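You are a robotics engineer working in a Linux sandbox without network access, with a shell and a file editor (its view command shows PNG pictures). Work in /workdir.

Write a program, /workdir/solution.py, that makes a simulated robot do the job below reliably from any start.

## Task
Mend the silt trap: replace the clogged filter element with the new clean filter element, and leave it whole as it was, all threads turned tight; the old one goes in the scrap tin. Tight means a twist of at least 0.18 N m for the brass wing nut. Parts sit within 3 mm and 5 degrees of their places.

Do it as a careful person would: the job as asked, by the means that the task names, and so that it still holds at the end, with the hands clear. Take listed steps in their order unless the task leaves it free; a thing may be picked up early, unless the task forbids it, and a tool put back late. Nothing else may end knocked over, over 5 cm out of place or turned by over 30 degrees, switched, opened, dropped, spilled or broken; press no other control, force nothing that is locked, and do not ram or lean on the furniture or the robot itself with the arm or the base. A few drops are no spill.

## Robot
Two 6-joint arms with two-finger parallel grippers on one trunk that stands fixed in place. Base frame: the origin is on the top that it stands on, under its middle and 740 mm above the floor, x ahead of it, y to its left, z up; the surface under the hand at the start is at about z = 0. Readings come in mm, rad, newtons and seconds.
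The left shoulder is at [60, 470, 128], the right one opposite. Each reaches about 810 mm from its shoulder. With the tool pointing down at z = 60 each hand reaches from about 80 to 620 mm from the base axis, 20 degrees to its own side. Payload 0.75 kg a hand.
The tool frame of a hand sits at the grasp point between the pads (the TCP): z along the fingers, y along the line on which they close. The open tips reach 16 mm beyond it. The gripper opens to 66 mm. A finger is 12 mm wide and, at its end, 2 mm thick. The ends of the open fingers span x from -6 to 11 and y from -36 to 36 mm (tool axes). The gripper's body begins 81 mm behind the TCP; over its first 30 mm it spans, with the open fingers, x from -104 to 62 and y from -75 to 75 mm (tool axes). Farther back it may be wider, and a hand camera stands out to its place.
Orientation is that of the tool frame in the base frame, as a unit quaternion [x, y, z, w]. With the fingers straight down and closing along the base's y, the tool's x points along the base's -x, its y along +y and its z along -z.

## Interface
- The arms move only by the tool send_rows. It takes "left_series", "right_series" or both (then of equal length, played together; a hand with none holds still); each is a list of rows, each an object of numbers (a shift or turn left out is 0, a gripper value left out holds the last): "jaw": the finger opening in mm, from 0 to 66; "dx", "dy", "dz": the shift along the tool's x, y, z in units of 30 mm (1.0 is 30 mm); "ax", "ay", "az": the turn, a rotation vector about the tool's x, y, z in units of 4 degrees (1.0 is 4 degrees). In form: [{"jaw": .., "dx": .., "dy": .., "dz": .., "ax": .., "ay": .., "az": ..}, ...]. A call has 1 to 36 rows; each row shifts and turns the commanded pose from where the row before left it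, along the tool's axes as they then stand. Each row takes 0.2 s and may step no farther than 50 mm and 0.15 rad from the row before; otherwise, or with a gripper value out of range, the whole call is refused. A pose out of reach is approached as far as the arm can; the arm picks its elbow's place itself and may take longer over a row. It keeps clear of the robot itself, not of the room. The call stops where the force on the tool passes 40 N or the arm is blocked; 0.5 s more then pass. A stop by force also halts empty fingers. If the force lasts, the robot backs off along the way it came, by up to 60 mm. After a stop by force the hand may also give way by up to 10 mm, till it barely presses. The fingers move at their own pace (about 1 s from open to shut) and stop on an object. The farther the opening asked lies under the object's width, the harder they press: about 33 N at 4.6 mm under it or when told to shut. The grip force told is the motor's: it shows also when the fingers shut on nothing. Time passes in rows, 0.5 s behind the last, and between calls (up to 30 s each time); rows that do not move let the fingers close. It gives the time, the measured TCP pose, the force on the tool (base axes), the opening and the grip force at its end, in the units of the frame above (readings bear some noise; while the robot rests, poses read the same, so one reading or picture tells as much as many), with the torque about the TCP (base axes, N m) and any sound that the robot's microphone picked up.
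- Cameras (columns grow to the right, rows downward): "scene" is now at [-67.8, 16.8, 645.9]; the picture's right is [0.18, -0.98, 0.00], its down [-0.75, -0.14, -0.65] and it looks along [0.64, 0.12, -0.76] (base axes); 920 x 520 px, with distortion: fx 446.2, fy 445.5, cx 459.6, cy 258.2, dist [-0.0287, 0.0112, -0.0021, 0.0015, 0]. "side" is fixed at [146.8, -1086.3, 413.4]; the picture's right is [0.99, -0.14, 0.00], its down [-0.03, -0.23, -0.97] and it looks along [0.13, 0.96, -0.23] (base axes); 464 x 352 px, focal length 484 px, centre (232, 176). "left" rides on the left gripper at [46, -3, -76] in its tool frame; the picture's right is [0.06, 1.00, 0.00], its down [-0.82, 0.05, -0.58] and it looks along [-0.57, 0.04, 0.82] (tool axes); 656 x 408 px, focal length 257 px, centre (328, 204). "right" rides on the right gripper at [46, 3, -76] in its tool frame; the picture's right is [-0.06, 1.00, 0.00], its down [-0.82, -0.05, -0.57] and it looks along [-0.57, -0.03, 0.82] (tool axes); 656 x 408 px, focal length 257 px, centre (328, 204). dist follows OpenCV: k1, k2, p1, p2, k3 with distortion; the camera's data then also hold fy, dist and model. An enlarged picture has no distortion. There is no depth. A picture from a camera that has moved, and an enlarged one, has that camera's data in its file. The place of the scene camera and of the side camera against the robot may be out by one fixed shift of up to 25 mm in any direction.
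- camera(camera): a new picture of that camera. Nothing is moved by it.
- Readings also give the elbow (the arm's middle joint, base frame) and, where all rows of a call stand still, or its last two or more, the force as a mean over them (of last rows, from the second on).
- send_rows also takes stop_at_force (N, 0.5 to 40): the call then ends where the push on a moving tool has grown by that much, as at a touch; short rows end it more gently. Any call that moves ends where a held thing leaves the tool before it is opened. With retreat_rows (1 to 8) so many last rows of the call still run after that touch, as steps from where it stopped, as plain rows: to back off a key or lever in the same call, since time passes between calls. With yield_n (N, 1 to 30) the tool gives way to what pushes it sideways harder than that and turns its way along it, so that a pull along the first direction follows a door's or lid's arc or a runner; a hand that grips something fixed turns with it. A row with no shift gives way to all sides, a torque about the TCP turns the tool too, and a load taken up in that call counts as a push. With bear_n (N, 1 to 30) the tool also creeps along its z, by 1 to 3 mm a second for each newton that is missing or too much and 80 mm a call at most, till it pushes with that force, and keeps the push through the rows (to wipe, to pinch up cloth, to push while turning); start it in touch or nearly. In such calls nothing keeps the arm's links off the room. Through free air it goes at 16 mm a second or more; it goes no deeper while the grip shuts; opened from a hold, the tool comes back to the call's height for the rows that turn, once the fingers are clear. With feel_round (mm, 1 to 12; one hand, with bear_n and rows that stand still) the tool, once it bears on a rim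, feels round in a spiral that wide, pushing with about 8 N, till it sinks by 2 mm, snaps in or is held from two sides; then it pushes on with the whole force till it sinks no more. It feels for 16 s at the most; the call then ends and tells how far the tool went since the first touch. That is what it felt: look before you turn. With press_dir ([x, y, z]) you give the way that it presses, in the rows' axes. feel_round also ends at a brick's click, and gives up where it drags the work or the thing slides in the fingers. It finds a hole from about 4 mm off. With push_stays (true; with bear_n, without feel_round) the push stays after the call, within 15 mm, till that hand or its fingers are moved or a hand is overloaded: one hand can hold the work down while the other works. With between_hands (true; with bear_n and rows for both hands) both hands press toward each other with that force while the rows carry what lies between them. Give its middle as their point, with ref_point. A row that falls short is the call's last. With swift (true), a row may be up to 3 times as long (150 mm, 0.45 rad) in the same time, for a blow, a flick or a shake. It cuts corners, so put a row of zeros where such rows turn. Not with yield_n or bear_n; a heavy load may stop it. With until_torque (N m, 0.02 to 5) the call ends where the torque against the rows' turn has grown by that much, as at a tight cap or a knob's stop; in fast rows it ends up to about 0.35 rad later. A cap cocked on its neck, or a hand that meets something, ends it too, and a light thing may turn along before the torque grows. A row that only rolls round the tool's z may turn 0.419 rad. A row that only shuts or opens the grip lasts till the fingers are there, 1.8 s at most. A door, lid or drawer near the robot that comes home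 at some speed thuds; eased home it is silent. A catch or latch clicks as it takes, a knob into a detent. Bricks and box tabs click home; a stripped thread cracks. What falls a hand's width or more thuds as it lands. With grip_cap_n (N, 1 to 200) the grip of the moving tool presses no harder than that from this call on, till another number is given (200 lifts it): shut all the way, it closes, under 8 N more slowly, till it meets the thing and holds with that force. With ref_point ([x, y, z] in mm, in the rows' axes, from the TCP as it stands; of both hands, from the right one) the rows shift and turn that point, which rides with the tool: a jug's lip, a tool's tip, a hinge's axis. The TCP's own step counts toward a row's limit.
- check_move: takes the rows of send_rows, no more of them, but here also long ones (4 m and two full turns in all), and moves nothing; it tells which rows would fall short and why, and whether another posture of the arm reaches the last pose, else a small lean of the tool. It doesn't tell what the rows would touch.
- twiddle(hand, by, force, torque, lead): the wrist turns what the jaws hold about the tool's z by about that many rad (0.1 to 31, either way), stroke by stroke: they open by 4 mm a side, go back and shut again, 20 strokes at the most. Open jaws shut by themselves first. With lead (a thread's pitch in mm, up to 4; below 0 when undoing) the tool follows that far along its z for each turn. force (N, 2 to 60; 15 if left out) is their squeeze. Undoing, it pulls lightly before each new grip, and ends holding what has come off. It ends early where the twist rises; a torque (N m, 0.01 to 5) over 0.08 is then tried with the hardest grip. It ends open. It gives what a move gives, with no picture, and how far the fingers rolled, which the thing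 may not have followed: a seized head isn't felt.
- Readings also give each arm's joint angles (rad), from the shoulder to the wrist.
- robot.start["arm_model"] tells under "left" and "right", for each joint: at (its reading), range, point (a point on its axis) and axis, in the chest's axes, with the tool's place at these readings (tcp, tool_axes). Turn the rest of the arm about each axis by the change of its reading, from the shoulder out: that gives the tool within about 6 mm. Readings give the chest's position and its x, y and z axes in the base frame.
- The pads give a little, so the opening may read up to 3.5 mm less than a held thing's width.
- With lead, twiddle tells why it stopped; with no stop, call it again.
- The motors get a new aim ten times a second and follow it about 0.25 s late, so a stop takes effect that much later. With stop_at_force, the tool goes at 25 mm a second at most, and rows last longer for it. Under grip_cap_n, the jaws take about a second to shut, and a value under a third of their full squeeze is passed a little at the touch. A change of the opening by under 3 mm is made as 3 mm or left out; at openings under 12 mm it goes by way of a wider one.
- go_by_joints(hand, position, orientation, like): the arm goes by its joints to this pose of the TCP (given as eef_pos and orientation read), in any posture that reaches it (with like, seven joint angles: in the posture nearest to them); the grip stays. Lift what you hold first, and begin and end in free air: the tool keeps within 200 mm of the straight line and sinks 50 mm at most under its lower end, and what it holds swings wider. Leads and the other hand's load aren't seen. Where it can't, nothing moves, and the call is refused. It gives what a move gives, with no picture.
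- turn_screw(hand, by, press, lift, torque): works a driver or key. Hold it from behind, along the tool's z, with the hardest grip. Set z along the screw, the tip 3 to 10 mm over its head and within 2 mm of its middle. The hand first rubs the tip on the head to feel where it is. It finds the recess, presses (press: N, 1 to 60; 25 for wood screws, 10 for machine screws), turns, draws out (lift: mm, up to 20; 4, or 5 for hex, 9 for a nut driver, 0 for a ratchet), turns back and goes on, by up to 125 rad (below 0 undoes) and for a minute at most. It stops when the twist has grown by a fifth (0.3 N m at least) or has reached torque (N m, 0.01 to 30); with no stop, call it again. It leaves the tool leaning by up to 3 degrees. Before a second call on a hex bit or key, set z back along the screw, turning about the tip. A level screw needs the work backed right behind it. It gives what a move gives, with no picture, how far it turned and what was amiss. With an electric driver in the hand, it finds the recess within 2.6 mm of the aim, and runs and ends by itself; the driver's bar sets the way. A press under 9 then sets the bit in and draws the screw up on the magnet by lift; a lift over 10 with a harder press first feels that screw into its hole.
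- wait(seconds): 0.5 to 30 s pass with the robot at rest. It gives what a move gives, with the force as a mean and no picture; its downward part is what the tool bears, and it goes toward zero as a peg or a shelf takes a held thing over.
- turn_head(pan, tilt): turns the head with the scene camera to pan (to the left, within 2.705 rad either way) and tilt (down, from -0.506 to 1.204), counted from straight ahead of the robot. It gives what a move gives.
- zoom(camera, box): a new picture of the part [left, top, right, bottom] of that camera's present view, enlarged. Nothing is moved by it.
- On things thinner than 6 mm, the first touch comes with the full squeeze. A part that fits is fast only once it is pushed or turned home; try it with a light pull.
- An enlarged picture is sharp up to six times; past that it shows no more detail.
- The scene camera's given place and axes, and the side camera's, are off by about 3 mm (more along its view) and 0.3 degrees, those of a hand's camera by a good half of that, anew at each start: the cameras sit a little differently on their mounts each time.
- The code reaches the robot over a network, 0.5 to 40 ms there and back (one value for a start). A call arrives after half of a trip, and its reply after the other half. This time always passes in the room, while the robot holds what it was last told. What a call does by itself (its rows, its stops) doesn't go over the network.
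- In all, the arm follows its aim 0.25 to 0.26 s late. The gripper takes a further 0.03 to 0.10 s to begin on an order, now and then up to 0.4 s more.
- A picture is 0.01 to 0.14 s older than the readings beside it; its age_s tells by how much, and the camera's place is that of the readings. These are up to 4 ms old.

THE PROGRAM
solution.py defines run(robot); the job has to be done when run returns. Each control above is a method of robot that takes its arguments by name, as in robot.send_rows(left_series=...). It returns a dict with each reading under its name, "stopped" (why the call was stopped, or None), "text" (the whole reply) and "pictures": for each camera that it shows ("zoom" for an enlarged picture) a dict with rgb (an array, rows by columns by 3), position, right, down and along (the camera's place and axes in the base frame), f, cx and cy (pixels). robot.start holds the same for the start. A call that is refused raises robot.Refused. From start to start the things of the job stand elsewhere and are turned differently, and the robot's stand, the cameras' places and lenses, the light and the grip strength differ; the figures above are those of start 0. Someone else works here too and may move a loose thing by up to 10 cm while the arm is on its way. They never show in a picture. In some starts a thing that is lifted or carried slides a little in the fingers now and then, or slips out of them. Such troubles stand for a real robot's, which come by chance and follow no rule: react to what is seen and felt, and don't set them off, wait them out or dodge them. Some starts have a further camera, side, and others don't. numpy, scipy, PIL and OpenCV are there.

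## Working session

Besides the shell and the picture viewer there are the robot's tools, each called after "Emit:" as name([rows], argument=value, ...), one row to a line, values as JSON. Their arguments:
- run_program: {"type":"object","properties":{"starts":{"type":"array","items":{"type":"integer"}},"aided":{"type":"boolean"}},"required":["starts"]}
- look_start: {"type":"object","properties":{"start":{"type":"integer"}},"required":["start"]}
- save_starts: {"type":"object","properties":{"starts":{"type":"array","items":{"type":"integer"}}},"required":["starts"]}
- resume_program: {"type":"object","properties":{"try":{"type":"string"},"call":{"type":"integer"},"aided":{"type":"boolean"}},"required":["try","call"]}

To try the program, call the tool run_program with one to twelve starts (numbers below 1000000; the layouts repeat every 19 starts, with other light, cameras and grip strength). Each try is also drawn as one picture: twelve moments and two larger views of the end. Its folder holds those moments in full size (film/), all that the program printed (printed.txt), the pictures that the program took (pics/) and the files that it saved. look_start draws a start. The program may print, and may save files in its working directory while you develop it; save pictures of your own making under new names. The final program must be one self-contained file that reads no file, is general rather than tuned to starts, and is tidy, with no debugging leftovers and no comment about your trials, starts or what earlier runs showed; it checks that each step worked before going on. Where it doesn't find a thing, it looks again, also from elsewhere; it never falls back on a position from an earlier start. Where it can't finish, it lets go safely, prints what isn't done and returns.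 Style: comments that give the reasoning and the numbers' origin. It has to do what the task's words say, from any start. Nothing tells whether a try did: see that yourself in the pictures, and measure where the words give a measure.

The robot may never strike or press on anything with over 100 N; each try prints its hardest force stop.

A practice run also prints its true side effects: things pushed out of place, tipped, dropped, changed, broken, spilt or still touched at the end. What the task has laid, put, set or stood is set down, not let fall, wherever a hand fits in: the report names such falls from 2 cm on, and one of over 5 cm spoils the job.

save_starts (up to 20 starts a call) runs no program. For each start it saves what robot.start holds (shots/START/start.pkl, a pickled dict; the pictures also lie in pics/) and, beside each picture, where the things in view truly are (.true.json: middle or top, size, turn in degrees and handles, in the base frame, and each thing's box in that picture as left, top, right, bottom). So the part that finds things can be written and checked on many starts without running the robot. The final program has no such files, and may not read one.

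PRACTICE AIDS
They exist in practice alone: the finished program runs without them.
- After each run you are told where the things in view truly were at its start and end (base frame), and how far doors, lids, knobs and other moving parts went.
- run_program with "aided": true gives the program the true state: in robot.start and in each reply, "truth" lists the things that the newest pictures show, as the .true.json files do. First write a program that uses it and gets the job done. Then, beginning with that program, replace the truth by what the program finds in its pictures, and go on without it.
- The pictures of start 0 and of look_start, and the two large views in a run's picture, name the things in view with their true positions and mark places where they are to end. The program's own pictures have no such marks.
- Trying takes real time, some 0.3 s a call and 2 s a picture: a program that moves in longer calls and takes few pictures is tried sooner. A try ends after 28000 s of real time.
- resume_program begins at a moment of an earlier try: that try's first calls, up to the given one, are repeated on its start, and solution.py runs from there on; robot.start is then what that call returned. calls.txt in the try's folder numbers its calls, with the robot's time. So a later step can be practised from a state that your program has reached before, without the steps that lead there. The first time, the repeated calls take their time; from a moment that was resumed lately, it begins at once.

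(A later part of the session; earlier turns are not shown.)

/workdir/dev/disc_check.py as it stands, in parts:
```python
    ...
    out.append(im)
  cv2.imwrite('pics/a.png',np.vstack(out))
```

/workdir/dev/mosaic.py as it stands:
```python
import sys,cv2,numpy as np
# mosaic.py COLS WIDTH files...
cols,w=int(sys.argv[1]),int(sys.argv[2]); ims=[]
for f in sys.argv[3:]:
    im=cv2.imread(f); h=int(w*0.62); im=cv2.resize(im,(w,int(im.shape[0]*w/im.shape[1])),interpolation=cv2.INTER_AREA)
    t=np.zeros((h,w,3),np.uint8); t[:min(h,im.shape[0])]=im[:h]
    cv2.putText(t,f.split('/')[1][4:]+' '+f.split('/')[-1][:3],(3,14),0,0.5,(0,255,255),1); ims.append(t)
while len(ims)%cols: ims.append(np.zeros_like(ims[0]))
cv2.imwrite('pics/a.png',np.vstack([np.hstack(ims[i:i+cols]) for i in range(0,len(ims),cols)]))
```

Emit:
run_program(starts=[222,223,224,225,226,227,228,229,230,231,232,233], aided=false)

```text
start 222: the program ran to its end; ended at 997 s after 583 calls; force stops 0; side effects: none; picture: runs/037_start222/film.png
truly, at the start (base frame, mm): clean filter element middle [196.0, 134.0, 38.0], turned -43.0 degrees; silt trap bowl middle [285.0, -70.0, 90.0], turned -90.0 degrees; brass wing nut middle [285.0, -70.0, 141.0], turned -90.0 degrees; scrap tin top [320.0, -260.0, 13.0], turned -90.0 degrees; scrap tin middle [320.0, -260.0, 24.0], turned -90.0 degrees; silt trap head middle [285.0, -70.0, 80.0], turned -90.0 degrees; silt trap board middle [340.0, -50.0, 5.0], turned -90.0 degrees; silt trap leaflet middle [674.0, -41.0, 133.0], turned -98.0 degrees
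truly, at the end (base frame, mm): clean filter element middle [286.0, -69.0, 78.0], turned -104.0 degrees; silt trap bowl middle [285.0, -69.0, 90.0], turned -90.0 degrees; brass wing nut middle [285.0, -70.0, 141.0], turned -172.0 degrees; clogged filter element middle [320.0, -257.0, 42.0], turned -90.0 degrees; scrap tin top [320.0, -260.0, 13.0], turned -90.0 degrees; scrap tin middle [320.0, -260.0, 24.0], turned -90.0 degrees; jar of marmalade middle [610.0, -550.0, 170.0], turned 170.0 degrees; silt trap head middle [285.0, -70.0, 80.0], turned -90.0 degrees; jar of rosella jam middle [710.0, -550.0, 170.0], turned 170.0 degrees
Done: bring the clean element within reach.
Done: take off the wing nut.
Done: take off the bowl.
Done: take off the pressure disc.
Done: put the clogged element in the tin.
Done: fit the clean element.
Done: fit the pressure disc.
Done: fit the bowl.
Done: fit the wing nut.
The nut has taken a twist of 0.37 N m.
Done: tighten the wing nut.
The trap is mended.

start 223: the program ran to its end; ended at 1008 s after 589 calls; force stops 0; side effects: none; picture: runs/037_start223/film.png
truly, at the start (base frame, mm): clean filter element middle [369.0, 184.0, 38.0], turned 3.0 degrees; silt trap bowl middle [285.0, -70.0, 90.0], turned -90.0 degrees; brass wing nut middle [285.0, -70.0, 141.0], turned -90.0 degrees; scrap tin top [320.0, -260.0, 13.0], turned -90.0 degrees; scrap tin middle [320.0, -260.0, 24.0], turned -90.0 degrees; silt trap head middle [285.0, -70.0, 80.0], turned -90.0 degrees; silt trap board middle [340.0, -50.0, 5.0], turned -90.0 degrees; silt trap leaflet middle [687.0, -22.0, 133.0], turned -94.0 degrees
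truly, at the end (base frame, mm): clean filter element middle [285.0, -70.0, 78.0], turned -27.0 degrees; silt trap bowl middle [284.0, -71.0, 90.0], turned -88.0 degrees; brass wing nut middle [285.0, -70.0, 141.0], turned 3.0 degrees; clogged filter element middle [321.0, -259.0, 42.0], turned -90.0 degrees; scrap tin top [320.0, -260.0, 13.0], turned -90.0 degrees; scrap tin middle [320.0, -260.0, 24.0], turned -90.0 degrees; jar of marmalade middle [610.0, -550.0, 170.0], turned 170.0 degrees; silt trap head middle [285.0, -70.0, 80.0], turned -90.0 degrees; jar of rosella jam middle [710.0, -550.0, 170.0], turned 170.0 degrees
Done: bring the clean element within reach.
Done: take off the wing nut.
Done: take off the bowl.
Done: take off the pressure disc.
Done: put the clogged element in the tin.
Done: fit the clean element.
Done: fit the pressure disc.
Done: fit the bowl.
Done: fit the wing nut.
The nut has taken a twist of 0.36 N m.
Done: tighten the wing nut.
The trap is mended.

start 224: the program ran to its end; ended at 1134 s after 672 calls; force stops 0; side effects: none; picture: runs/037_start224/film.png
truly, at the start (base frame, mm): clean filter element middle [146.0, 208.0, 22.0], turned 86.0 degrees; silt trap bowl middle [285.0, 30.0, 90.0], turned -90.0 degrees; brass wing nut middle [285.0, 30.0, 141.0], turned -90.0 degrees; scrap tin top [320.0, -160.0, 13.0], turned -90.0 degrees; scrap tin middle [320.0, -160.0, 24.0], turned -90.0 degrees; silt trap head middle [285.0, 30.0, 80.0], turned -90.0 degrees; silt trap board middle [340.0, 50.0, 5.0], turned -90.0 degrees; silt trap leaflet middle [685.0, 44.0, 133.0], turned -89.0 degrees; jar of marmalade middle [610.0, -450.0, 170.0], turned 170.0 degrees
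truly, at the end (base frame, mm): clean filter element middle [285.0, 30.0, 78.0], turned 149.0 degrees; silt trap bowl middle [285.0, 30.0, 90.0], turned -91.0 degrees; brass wing nut middle [285.0, 30.0, 141.0], turned -176.0 degrees; clogged filter element middle [321.0, -158.0, 42.0], turned -60.0 degrees; scrap tin top [320.0, -160.0, 13.0], turned -90.0 degrees; jar of marmalade middle [610.0, -450.0, 170.0], turned 170.0 degrees; scrap tin middle [320.0, -160.0, 24.0], turned -90.0 degrees; uncapped honey frame middle [600.0, -695.0, 220.0], turned 0.0 degrees; jar of rosella jam middle [710.0, -450.0, 170.0], turned 170.0 degrees
Done: bring the clean element within reach.
Done: take off the wing nut.
Done: take off the bowl.
Done: take off the pressure disc.
Looking again: the clogged element is not where it was.
Done: put the clogged element in the tin.
Done: fit the clean element.
Done: fit the pressure disc.
Done: fit the bowl.
Done: fit the wing nut.
The nut has taken a twist of 0.42 N m.
Done: tighten the wing nut.
The trap is mended.

start 225: the program ran to its end; ended at 991 s after 582 calls; force stops 0; side effects: none; picture: runs/037_start225/film.png
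truly, at the start (base frame, mm): clean filter element middle [258.0, 128.0, 38.0], turned 102.0 degrees; silt trap bowl middle [285.0, -70.0, 90.0], turned -90.0 degrees; brass wing nut middle [285.0, -70.0, 141.0], turned -90.0 degrees; scrap tin top [320.0, -260.0, 13.0], turned -90.0 degrees; silt trap head middle [285.0, -70.0, 80.0], turned -90.0 degrees; silt trap board middle [340.0, -50.0, 5.0], turned -90.0 degrees; scrap tin middle [320.0, -260.0, 24.0], turned -90.0 degrees; jar of marmalade middle [610.0, -550.0, 170.0], turned 170.0 degrees; silt trap leaflet middle [677.0, -22.0, 133.0], turned -97.0 degrees
truly, at the end (base frame, mm): clean filter element middle [286.0, -69.0, 78.0], turned 163.0 degrees; silt trap bowl middle [285.0, -69.0, 90.0], turned -90.0 degrees; brass wing nut middle [285.0, -70.0, 141.0], turned 6.0 degrees; clogged filter element middle [321.0, -258.0, 42.0], turned -90.0 degrees; scrap tin top [320.0, -260.0, 13.0], turned -90.0 degrees; scrap tin middle [320.0, -260.0, 24.0], turned -90.0 degrees; jar of marmalade middle [610.0, -550.0, 170.0], turned 170.0 degrees; silt trap head middle [285.0, -70.0, 80.0], turned -90.0 degrees; jar of rosella jam middle [710.0, -550.0, 170.0], turned 170.0 degrees
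Done: bring the clean element within reach.
Done: take off the wing nut.
Done: take off the bowl.
Done: take off the pressure disc.
Done: put the clogged element in the tin.
Done: fit the clean element.
Done: fit the pressure disc.
Done: fit the bowl.
Done: fit the wing nut.
The nut has taken a twist of 0.37 N m.
Done: tighten the wing nut.
The trap is mended.

start 226: the program ran to its end; ended at 1019 s after 604 calls; force stops 0; side effects: none; picture: runs/037_start226/film.png
truly, at the start (base frame, mm): clean filter element middle [291.0, 363.0, 38.0], turned 33.0 degrees; silt trap bowl middle [285.0, 30.0, 90.0], turned -90.0 degrees; brass wing nut middle [285.0, 30.0, 141.0], turned -90.0 degrees; scrap tin top [320.0, -160.0, 13.0], turned -90.0 degrees; silt trap head middle [285.0, 30.0, 80.0], turned -90.0 degrees; silt trap board middle [340.0, 50.0, 5.0], turned -90.0 degrees; scrap tin middle [320.0, -160.0, 24.0], turned -90.0 degrees; silt trap leaflet middle [679.0, 72.0, 133.0], turned -83.0 degrees
truly, at the end (base frame, mm): clean filter element middle [285.0, 29.0, 78.0], turned 33.0 degrees; silt trap bowl middle [286.0, 30.0, 90.0], turned -90.0 degrees; brass wing nut middle [285.0, 30.0, 141.0], turned 60.0 degrees; clogged filter element middle [327.0, -160.0, 42.0], turned -90.0 degrees; scrap tin top [320.0, -160.0, 13.0], turned -90.0 degrees; jar of marmalade middle [610.0, -450.0, 170.0], turned 170.0 degrees; scrap tin middle [320.0, -160.0, 24.0], turned -90.0 degrees; uncapped honey frame middle [600.0, -695.0, 220.0], turned 0.0 degrees; jar of rosella jam middle [710.0, -450.0, 170.0], turned 170.0 degrees
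Done: take off the wing nut.
Done: take off the bowl.
Done: take off the pressure disc.
Done: put the clogged element in the tin.
Done: fit the clean element.
Done: fit the pressure disc.
Done: fit the bowl.
Done: fit the wing nut.
The nut has taken a twist of 0.39 N m.
Done: tighten the wing nut.
The trap is mended.

start 227: the program ran to its end; ended at 1024 s after 608 calls; force stops 0; side effects: none; picture: runs/037_start227/film.png
truly, at the start (base frame, mm): clean filter element middle [254.0, 185.0, 38.0], turned -10.0 degrees; silt trap bowl middle [285.0, -70.0, 90.0], turned -90.0 degrees; brass wing nut middle [285.0, -70.0, 141.0], turned -90.0 degrees; scrap tin top [320.0, -260.0, 13.0], turned -90.0 degrees; scrap tin middle [320.0, -260.0, 24.0], turned -90.0 degrees; silt trap head middle [285.0, -70.0, 80.0], turned -90.0 degrees; silt trap board middle [340.0, -50.0, 5.0], turned -90.0 degrees; silt trap leaflet middle [688.0, -34.0, 133.0], turned -93.0 degrees
truly, at the end (base frame, mm): clean filter element middle [286.0, -69.0, 78.0], turned -41.0 degrees; silt trap bowl middle [286.0, -69.0, 90.0], turned -85.0 degrees; brass wing nut middle [285.0, -70.0, 141.0], turned 6.0 degrees; clogged filter element middle [319.0, -255.0, 42.0], turned -90.0 degrees; scrap tin top [320.0, -260.0, 13.0], turned -90.0 degrees; scrap tin middle [320.0, -260.0, 24.0], turned -90.0 degrees; jar of marmalade middle [610.0, -550.0, 170.0], turned 170.0 degrees; silt trap head middle [285.0, -70.0, 80.0], turned -90.0 degrees; jar of rosella jam middle [710.0, -550.0, 170.0], turned 170.0 degrees
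Done: bring the clean element within reach.
Done: take off the wing nut.
Done: take off the bowl.
Done: take off the pressure disc.
Done: put the clogged element in the tin.
Done: fit the clean element.
Done: fit the pressure disc.
Looking again: the bowl is not where it was.
Done: fit the bowl.
Done: fit the wing nut.
The nut has taken a twist of 0.36 N m.
Done: tighten the wing nut.
The trap is mended.

start 228: the program ran to its end; ended at 1017 s after 585 calls; force stops 0; side effects: none; picture: runs/037_start228/film.png
truly, at the start (base frame, mm): clean filter element middle [197.0, 343.0, 38.0], turned -175.0 degrees; silt trap bowl middle [285.0, 30.0, 90.0], turned -90.0 degrees; brass wing nut middle [285.0, 30.0, 141.0], turned -90.0 degrees; scrap tin top [320.0, -160.0, 13.0], turned -90.0 degrees; silt trap head middle [285.0, 30.0, 80.0], turned -90.0 degrees; scrap tin middle [320.0, -160.0, 24.0], turned -90.0 degrees; silt trap board middle [340.0, 50.0, 5.0], turned -90.0 degrees; silt trap leaflet middle [680.0, 80.0, 133.0], turned -85.0 degrees
truly, at the end (base frame, mm): clean filter element middle [285.0, 29.0, 78.0], turned -175.0 degrees; silt trap bowl middle [285.0, 30.0, 90.0], turned -90.0 degrees; brass wing nut middle [285.0, 30.0, 141.0], turned 2.0 degrees; clogged filter element middle [323.0, -161.0, 42.0], turned -90.0 degrees; scrap tin top [320.0, -160.0, 13.0], turned -90.0 degrees; jar of marmalade middle [610.0, -450.0, 170.0], turned 170.0 degrees; scrap tin middle [320.0, -160.0, 24.0], turned -90.0 degrees; uncapped honey frame middle [600.0, -695.0, 220.0], turned 0.0 degrees; jar of rosella jam middle [710.0, -450.0, 170.0], turned 170.0 degrees
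Done: take off the wing nut.
Done: take off the bowl.
Done: take off the pressure disc.
Done: put the clogged element in the tin.
Done: fit the clean element.
Done: fit the pressure disc.
Done: fit the bowl.
Done: fit the wing nut.
The nut has taken a twist of 0.41 N m.
Done: tighten the wing nut.
The trap is mended.

start 229: the program ran to its end; ended at 1011 s after 599 calls; force stops 0; side effects: none; picture: runs/037_start229/film.png
truly, at the start (base frame, mm): clean filter element middle [250.0, 259.0, 38.0], turned 78.0 degrees; silt trap bowl middle [285.0, 30.0, 90.0], turned -90.0 degrees; brass wing nut middle [285.0, 30.0, 141.0], turned -90.0 degrees; scrap tin top [320.0, -160.0, 13.0], turned -90.0 degrees; silt trap head middle [285.0, 30.0, 80.0], turned -90.0 degrees; scrap tin middle [320.0, -160.0, 24.0], turned -90.0 degrees; silt trap board middle [340.0, 50.0, 5.0], turned -90.0 degrees; silt trap leaflet middle [686.0, 95.0, 133.0], turned -92.0 degrees
truly, at the end (base frame, mm): clean filter element middle [285.0, 30.0, 78.0], turned 76.0 degrees; silt trap bowl middle [285.0, 29.0, 90.0], turned -90.0 degrees; brass wing nut middle [285.0, 30.0, 141.0], turned 59.0 degrees; clogged filter element middle [322.0, -161.0, 42.0], turned -90.0 degrees; scrap tin top [320.0, -160.0, 13.0], turned -90.0 degrees; jar of marmalade middle [610.0, -450.0, 170.0], turned 170.0 degrees; scrap tin middle [320.0, -160.0, 24.0], turned -90.0 degrees; uncapped honey frame middle [600.0, -695.0, 220.0], turned 0.0 degrees; jar of rosella jam middle [710.0, -450.0, 170.0], turned 170.0 degrees
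Done: take off the wing nut.
Done: take off the bowl.
Done: take off the pressure disc.
Done: put the clogged element in the tin.
Done: fit the clean element.
Done: fit the pressure disc.
Done: fit the bowl.
Done: fit the wing nut.
The nut has taken a twist of 0.38 N m.
Done: tighten the wing nut.
The trap is mended.

start 230: the program ran to its end; ended at 1101 s after 648 calls; force stops 0; side effects: none; picture: runs/037_start230/film.png
truly, at the start (base frame, mm): clean filter element middle [221.0, 195.0, 38.0], turned -140.0 degrees; silt trap bowl middle [285.0, -70.0, 90.0], turned -90.0 degrees; brass wing nut middle [285.0, -70.0, 141.0], turned -90.0 degrees; scrap tin top [320.0, -260.0, 13.0], turned -90.0 degrees; scrap tin middle [320.0, -260.0, 24.0], turned -90.0 degrees; silt trap head middle [285.0, -70.0, 80.0], turned -90.0 degrees; silt trap board middle [340.0, -50.0, 5.0], turned -90.0 degrees
truly, at the end (base frame, mm): clean filter element middle [286.0, -69.0, 78.0], turned 165.0 degrees; silt trap bowl middle [285.0, -69.0, 90.0], turned -90.0 degrees; brass wing nut middle [285.0, -70.0, 141.0], turned -118.0 degrees; clogged filter element middle [323.0, -257.0, 42.0], turned -96.0 degrees; scrap tin top [320.0, -260.0, 13.0], turned -90.0 degrees; scrap tin middle [320.0, -260.0, 24.0], turned -90.0 degrees; jar of marmalade middle [610.0, -550.0, 170.0], turned 170.0 degrees; jar of rosella jam middle [710.0, -550.0, 170.0], turned 170.0 degrees; silt trap head middle [285.0, -70.0, 80.0], turned -90.0 degrees
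Done: bring the clean element within reach.
Done: take off the wing nut.
Done: take off the bowl.
Done: take off the pressure disc.
Done: put the clogged element in the tin.
Looking again: the clean element is not where it was.
Done: bring the clean element within reach.
Done: fit the clean element.
Done: fit the pressure disc.
Done: fit the bowl.
Done: fit the wing nut.
The nut has taken a twist of 0.37 N m.
Done: tighten the wing nut.
The trap is mended.

start 231: the program ran to its end; ended at 1119 s after 635 calls; force stops 0; side effects: none; picture: runs/037_start231/film.png
truly, at the start (base frame, mm): clean filter element middle [132.0, 67.0, 22.0], turned 80.0 degrees; silt trap bowl middle [285.0, 30.0, 90.0], turned -90.0 degrees; brass wing nut middle [285.0, 30.0, 141.0], turned -90.0 degrees; scrap tin top [320.0, -160.0, 13.0], turned -90.0 degrees; scrap tin middle [320.0, -160.0, 24.0], turned -90.0 degrees; silt trap head middle [285.0, 30.0, 80.0], turned -90.0 degrees; silt trap board middle [340.0, 50.0, 5.0], turned -90.0 degrees; jar of marmalade middle [610.0, -450.0, 170.0], turned 170.0 degrees; silt trap leaflet middle [702.0, 62.0, 133.0], turned -91.0 degrees
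truly, at the end (base frame, mm): clean filter element middle [286.0, 29.0, 78.0], turned -11.0 degrees; silt trap bowl middle [286.0, 29.0, 90.0], turned -90.0 degrees; brass wing nut middle [285.0, 30.0, 141.0], turned -117.0 degrees; clogged filter element middle [325.0, -158.0, 42.0], turned -90.0 degrees; scrap tin top [320.0, -160.0, 13.0], turned -90.0 degrees; jar of marmalade middle [610.0, -450.0, 170.0], turned 170.0 degrees; scrap tin middle [320.0, -160.0, 24.0], turned -90.0 degrees; uncapped honey frame middle [600.0, -695.0, 220.0], turned 0.0 degrees; jar of rosella jam middle [710.0, -450.0, 170.0], turned 170.0 degrees
Done: bring the clean element within reach.
Done: take off the wing nut.
Done: take off the bowl.
Done: take off the pressure disc.
Done: put the clogged element in the tin.
Done: fit the clean element.
Done: fit the pressure disc.
Done: fit the bowl.
Done: fit the wing nut.
The nut has taken a twist of 0.37 N m.
Done: tighten the wing nut.
The trap is mended.

start 232: the program ran to its end; ended at 991 s after 587 calls; force stops 0; side effects: none; picture: runs/037_start232/film.png
truly, at the start (base frame, mm): clean filter element middle [214.0, 206.0, 38.0], turned 66.0 degrees; silt trap bowl middle [285.0, -70.0, 90.0], turned -90.0 degrees; brass wing nut middle [285.0, -70.0, 141.0], turned -90.0 degrees; scrap tin top [320.0, -260.0, 13.0], turned -90.0 degrees; scrap tin middle [320.0, -260.0, 24.0], turned -90.0 degrees; silt trap head middle [285.0, -70.0, 80.0], turned -90.0 degrees; silt trap board middle [340.0, -50.0, 5.0], turned -90.0 degrees; jar of marmalade middle [610.0, -550.0, 170.0], turned 170.0 degrees; silt trap leaflet middle [686.0, -51.0, 133.0], turned -88.0 degrees
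truly, at the end (base frame, mm): clean filter element middle [286.0, -70.0, 78.0], turned -173.0 degrees; silt trap bowl middle [286.0, -70.0, 90.0], turned -90.0 degrees; brass wing nut middle [285.0, -70.0, 141.0], turned 61.0 degrees; clogged filter element middle [322.0, -259.0, 42.0], turned -90.0 degrees; scrap tin top [320.0, -260.0, 13.0], turned -90.0 degrees; scrap tin middle [320.0, -260.0, 24.0], turned -90.0 degrees; jar of marmalade middle [610.0, -550.0, 170.0], turned 170.0 degrees; jar of rosella jam middle [710.0, -550.0, 170.0], turned 170.0 degrees; silt trap head middle [285.0, -70.0, 80.0], turned -90.0 degrees
Done: bring the clean element within reach.
Done: take off the wing nut.
Done: take off the bowl.
Done: take off the pressure disc.
Done: put the clogged element in the tin.
Done: fit the clean element.
Done: fit the pressure disc.
Done: fit the bowl.
Done: fit the wing nut.
The nut has taken a twist of 0.37 N m.
Done: tighten the wing nut.
The trap is mended.

start 233: the program ran to its end; ended at 992 s after 584 calls; force stops 0; side effects: none; picture: runs/037_start233/film.png
truly, at the start (base frame, mm): clean filter element middle [148.0, 264.0, 21.0], turned 92.0 degrees; silt trap bowl middle [285.0, -70.0, 90.0], turned -90.0 degrees; brass wing nut middle [285.0, -70.0, 141.0], turned -90.0 degrees; scrap tin top [320.0, -260.0, 13.0], turned -90.0 degrees; scrap tin middle [320.0, -260.0, 24.0], turned -90.0 degrees; silt trap head middle [285.0, -70.0, 80.0], turned -90.0 degrees; silt trap board middle [340.0, -50.0, 5.0], turned -90.0 degrees; jar of marmalade middle [610.0, -550.0, 170.0], turned 170.0 degrees
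truly, at the end (base frame, mm): clean filter element middle [286.0, -69.0, 78.0], turned 166.0 degrees; silt trap bowl middle [285.0, -71.0, 90.0], turned -94.0 degrees; brass wing nut middle [285.0, -70.0, 141.0], turned 61.0 degrees; clogged filter element middle [323.0, -259.0, 42.0], turned -90.0 degrees; scrap tin top [320.0, -260.0, 13.0], turned -90.0 degrees; scrap tin middle [320.0, -260.0, 24.0], turned -90.0 degrees; jar of marmalade middle [610.0, -550.0, 170.0], turned 170.0 degrees; silt trap head middle [285.0, -70.0, 80.0], turned -90.0 degrees; jar of rosella jam middle [710.0, -550.0, 170.0], turned 170.0 degrees
Done: bring the clean element within reach.
Done: take off the wing nut.
Done: take off the bowl.
Done: take off the pressure disc.
Done: put the clogged element in the tin.
Done: fit the clean element.
Done: fit the pressure disc.
Done: fit the bowl.
Done: fit the wing nut.
The nut has taken a twist of 0.39 N m.
Done: tighten the wing nut.
The trap is mended.
```

```bash
cd /workdir && python3 - <<'E'
import glob,cv2,numpy as np
ims=[]
for d in sorted(glob.glob('runs/037_start*')):
    f=sorted(glob.glob(d+'/film/11_*'))[0]; im=cv2.imread(f)
    h,w=im.shape[:2]
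    c=cv2.resize(im[int(.12*h):int(.88*h),int(.2*w):int(.84*w)],(400,268),interpolation=cv2.INTER_AREA)
    cv2.putText(c,d[-3:],(3,16),0,0.6,(0,0,255),2); ims.append(c)
cv2.imwrite('pics/a.png',np.vstack([np.hstack(ims[i:i+4]) for i in range(0,12,4)]))
E
for s in 224 227 230; do echo == $s; ls runs/037_start$s/pics | grep zoom.png | cut -c1-3 | awk 'NR>14{ if ($1-p<=2) printf "%s* ",$1; else printf "%s ",$1} {p=$1}'; echo; done
```

```text
== 224
066 074 083 092 098 107 116 125 134 143 151 160 166 173 180 186 195 204 213 219 229 234 243 249 260 266 274 280 291 296 305 311 322 327 336 343 352 354* 356* 358* 360* 362* 364* 365* 366* 367* 369* 375 384 388 392 401 407 418 425 437 448 454 465 473 485 492 501 509 514 523 531 543 550 560 568 578 584 589 598 606 613 621 630 639 648 657 667 676 685 694 713 718 720* 722* 724* 726* 
== 227
066 073 082 092 097 104 113 120 129 137 146 154 163 171 180 188 197 206 213 224 229 238 244 253 258 267 273 284 289 298 304 312 317 321 330 336 345 351 354 360 371 376 386 395 400 412 419 427 429* 431* 433* 435* 436* 437* 438* 440* 442* 445 450 459 468 473 478 488 497 503 512 518 522 532 538 540* 547 556 563 571 581 588 595 605 612 619 629 636 649 655 657* 659* 661* 663* 
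== 230
059 071 078 087 097 103 112 121 128 137 146 154 163 172 178 187 194 200 209 215 224 230 239 245 256 261 270 276 284 289 298 304 312 318 322 329 335 343 345* 347* 349* 351* 353* 355* 357* 358* 359* 360* 366 374 380 388 394 404 411 422 424* 433 439 450 458 471 477 487 496 507 515 525 531 541 547 557 563 568 577 586 595 605 614 623 633 641 649 656 664 673 690 696 698* 700* 702* 704* 
```

View /workdir/pics/a.png

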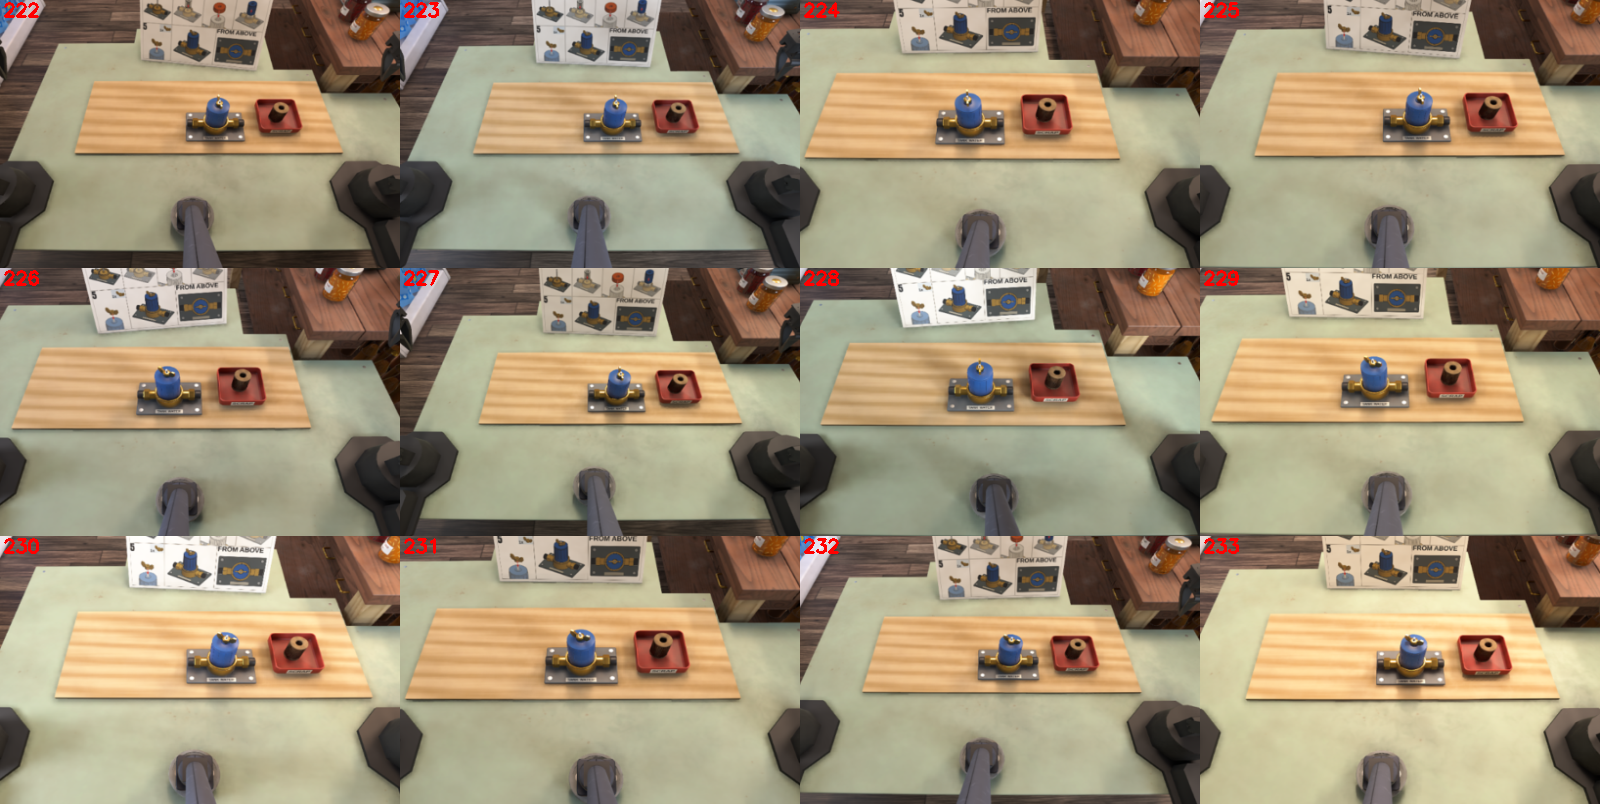

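```bash
cd /workdir && a=runs/037_start224/pics; b=runs/037_start227/pics; c=runs/037_start230/pics
python3 dev/mosaic.py 4 400 $a/343_zoom.png $a/352_zoom.png $a/362_zoom.png $a/367_zoom.png $b/253_zoom.png $b/427_zoom.png $b/435_zoom.png $b/438_zoom.png $c/078_zoom.png $c/343_zoom.png $c/357_zoom.png $c/360_zoom.png
```

```text
(no output)
```

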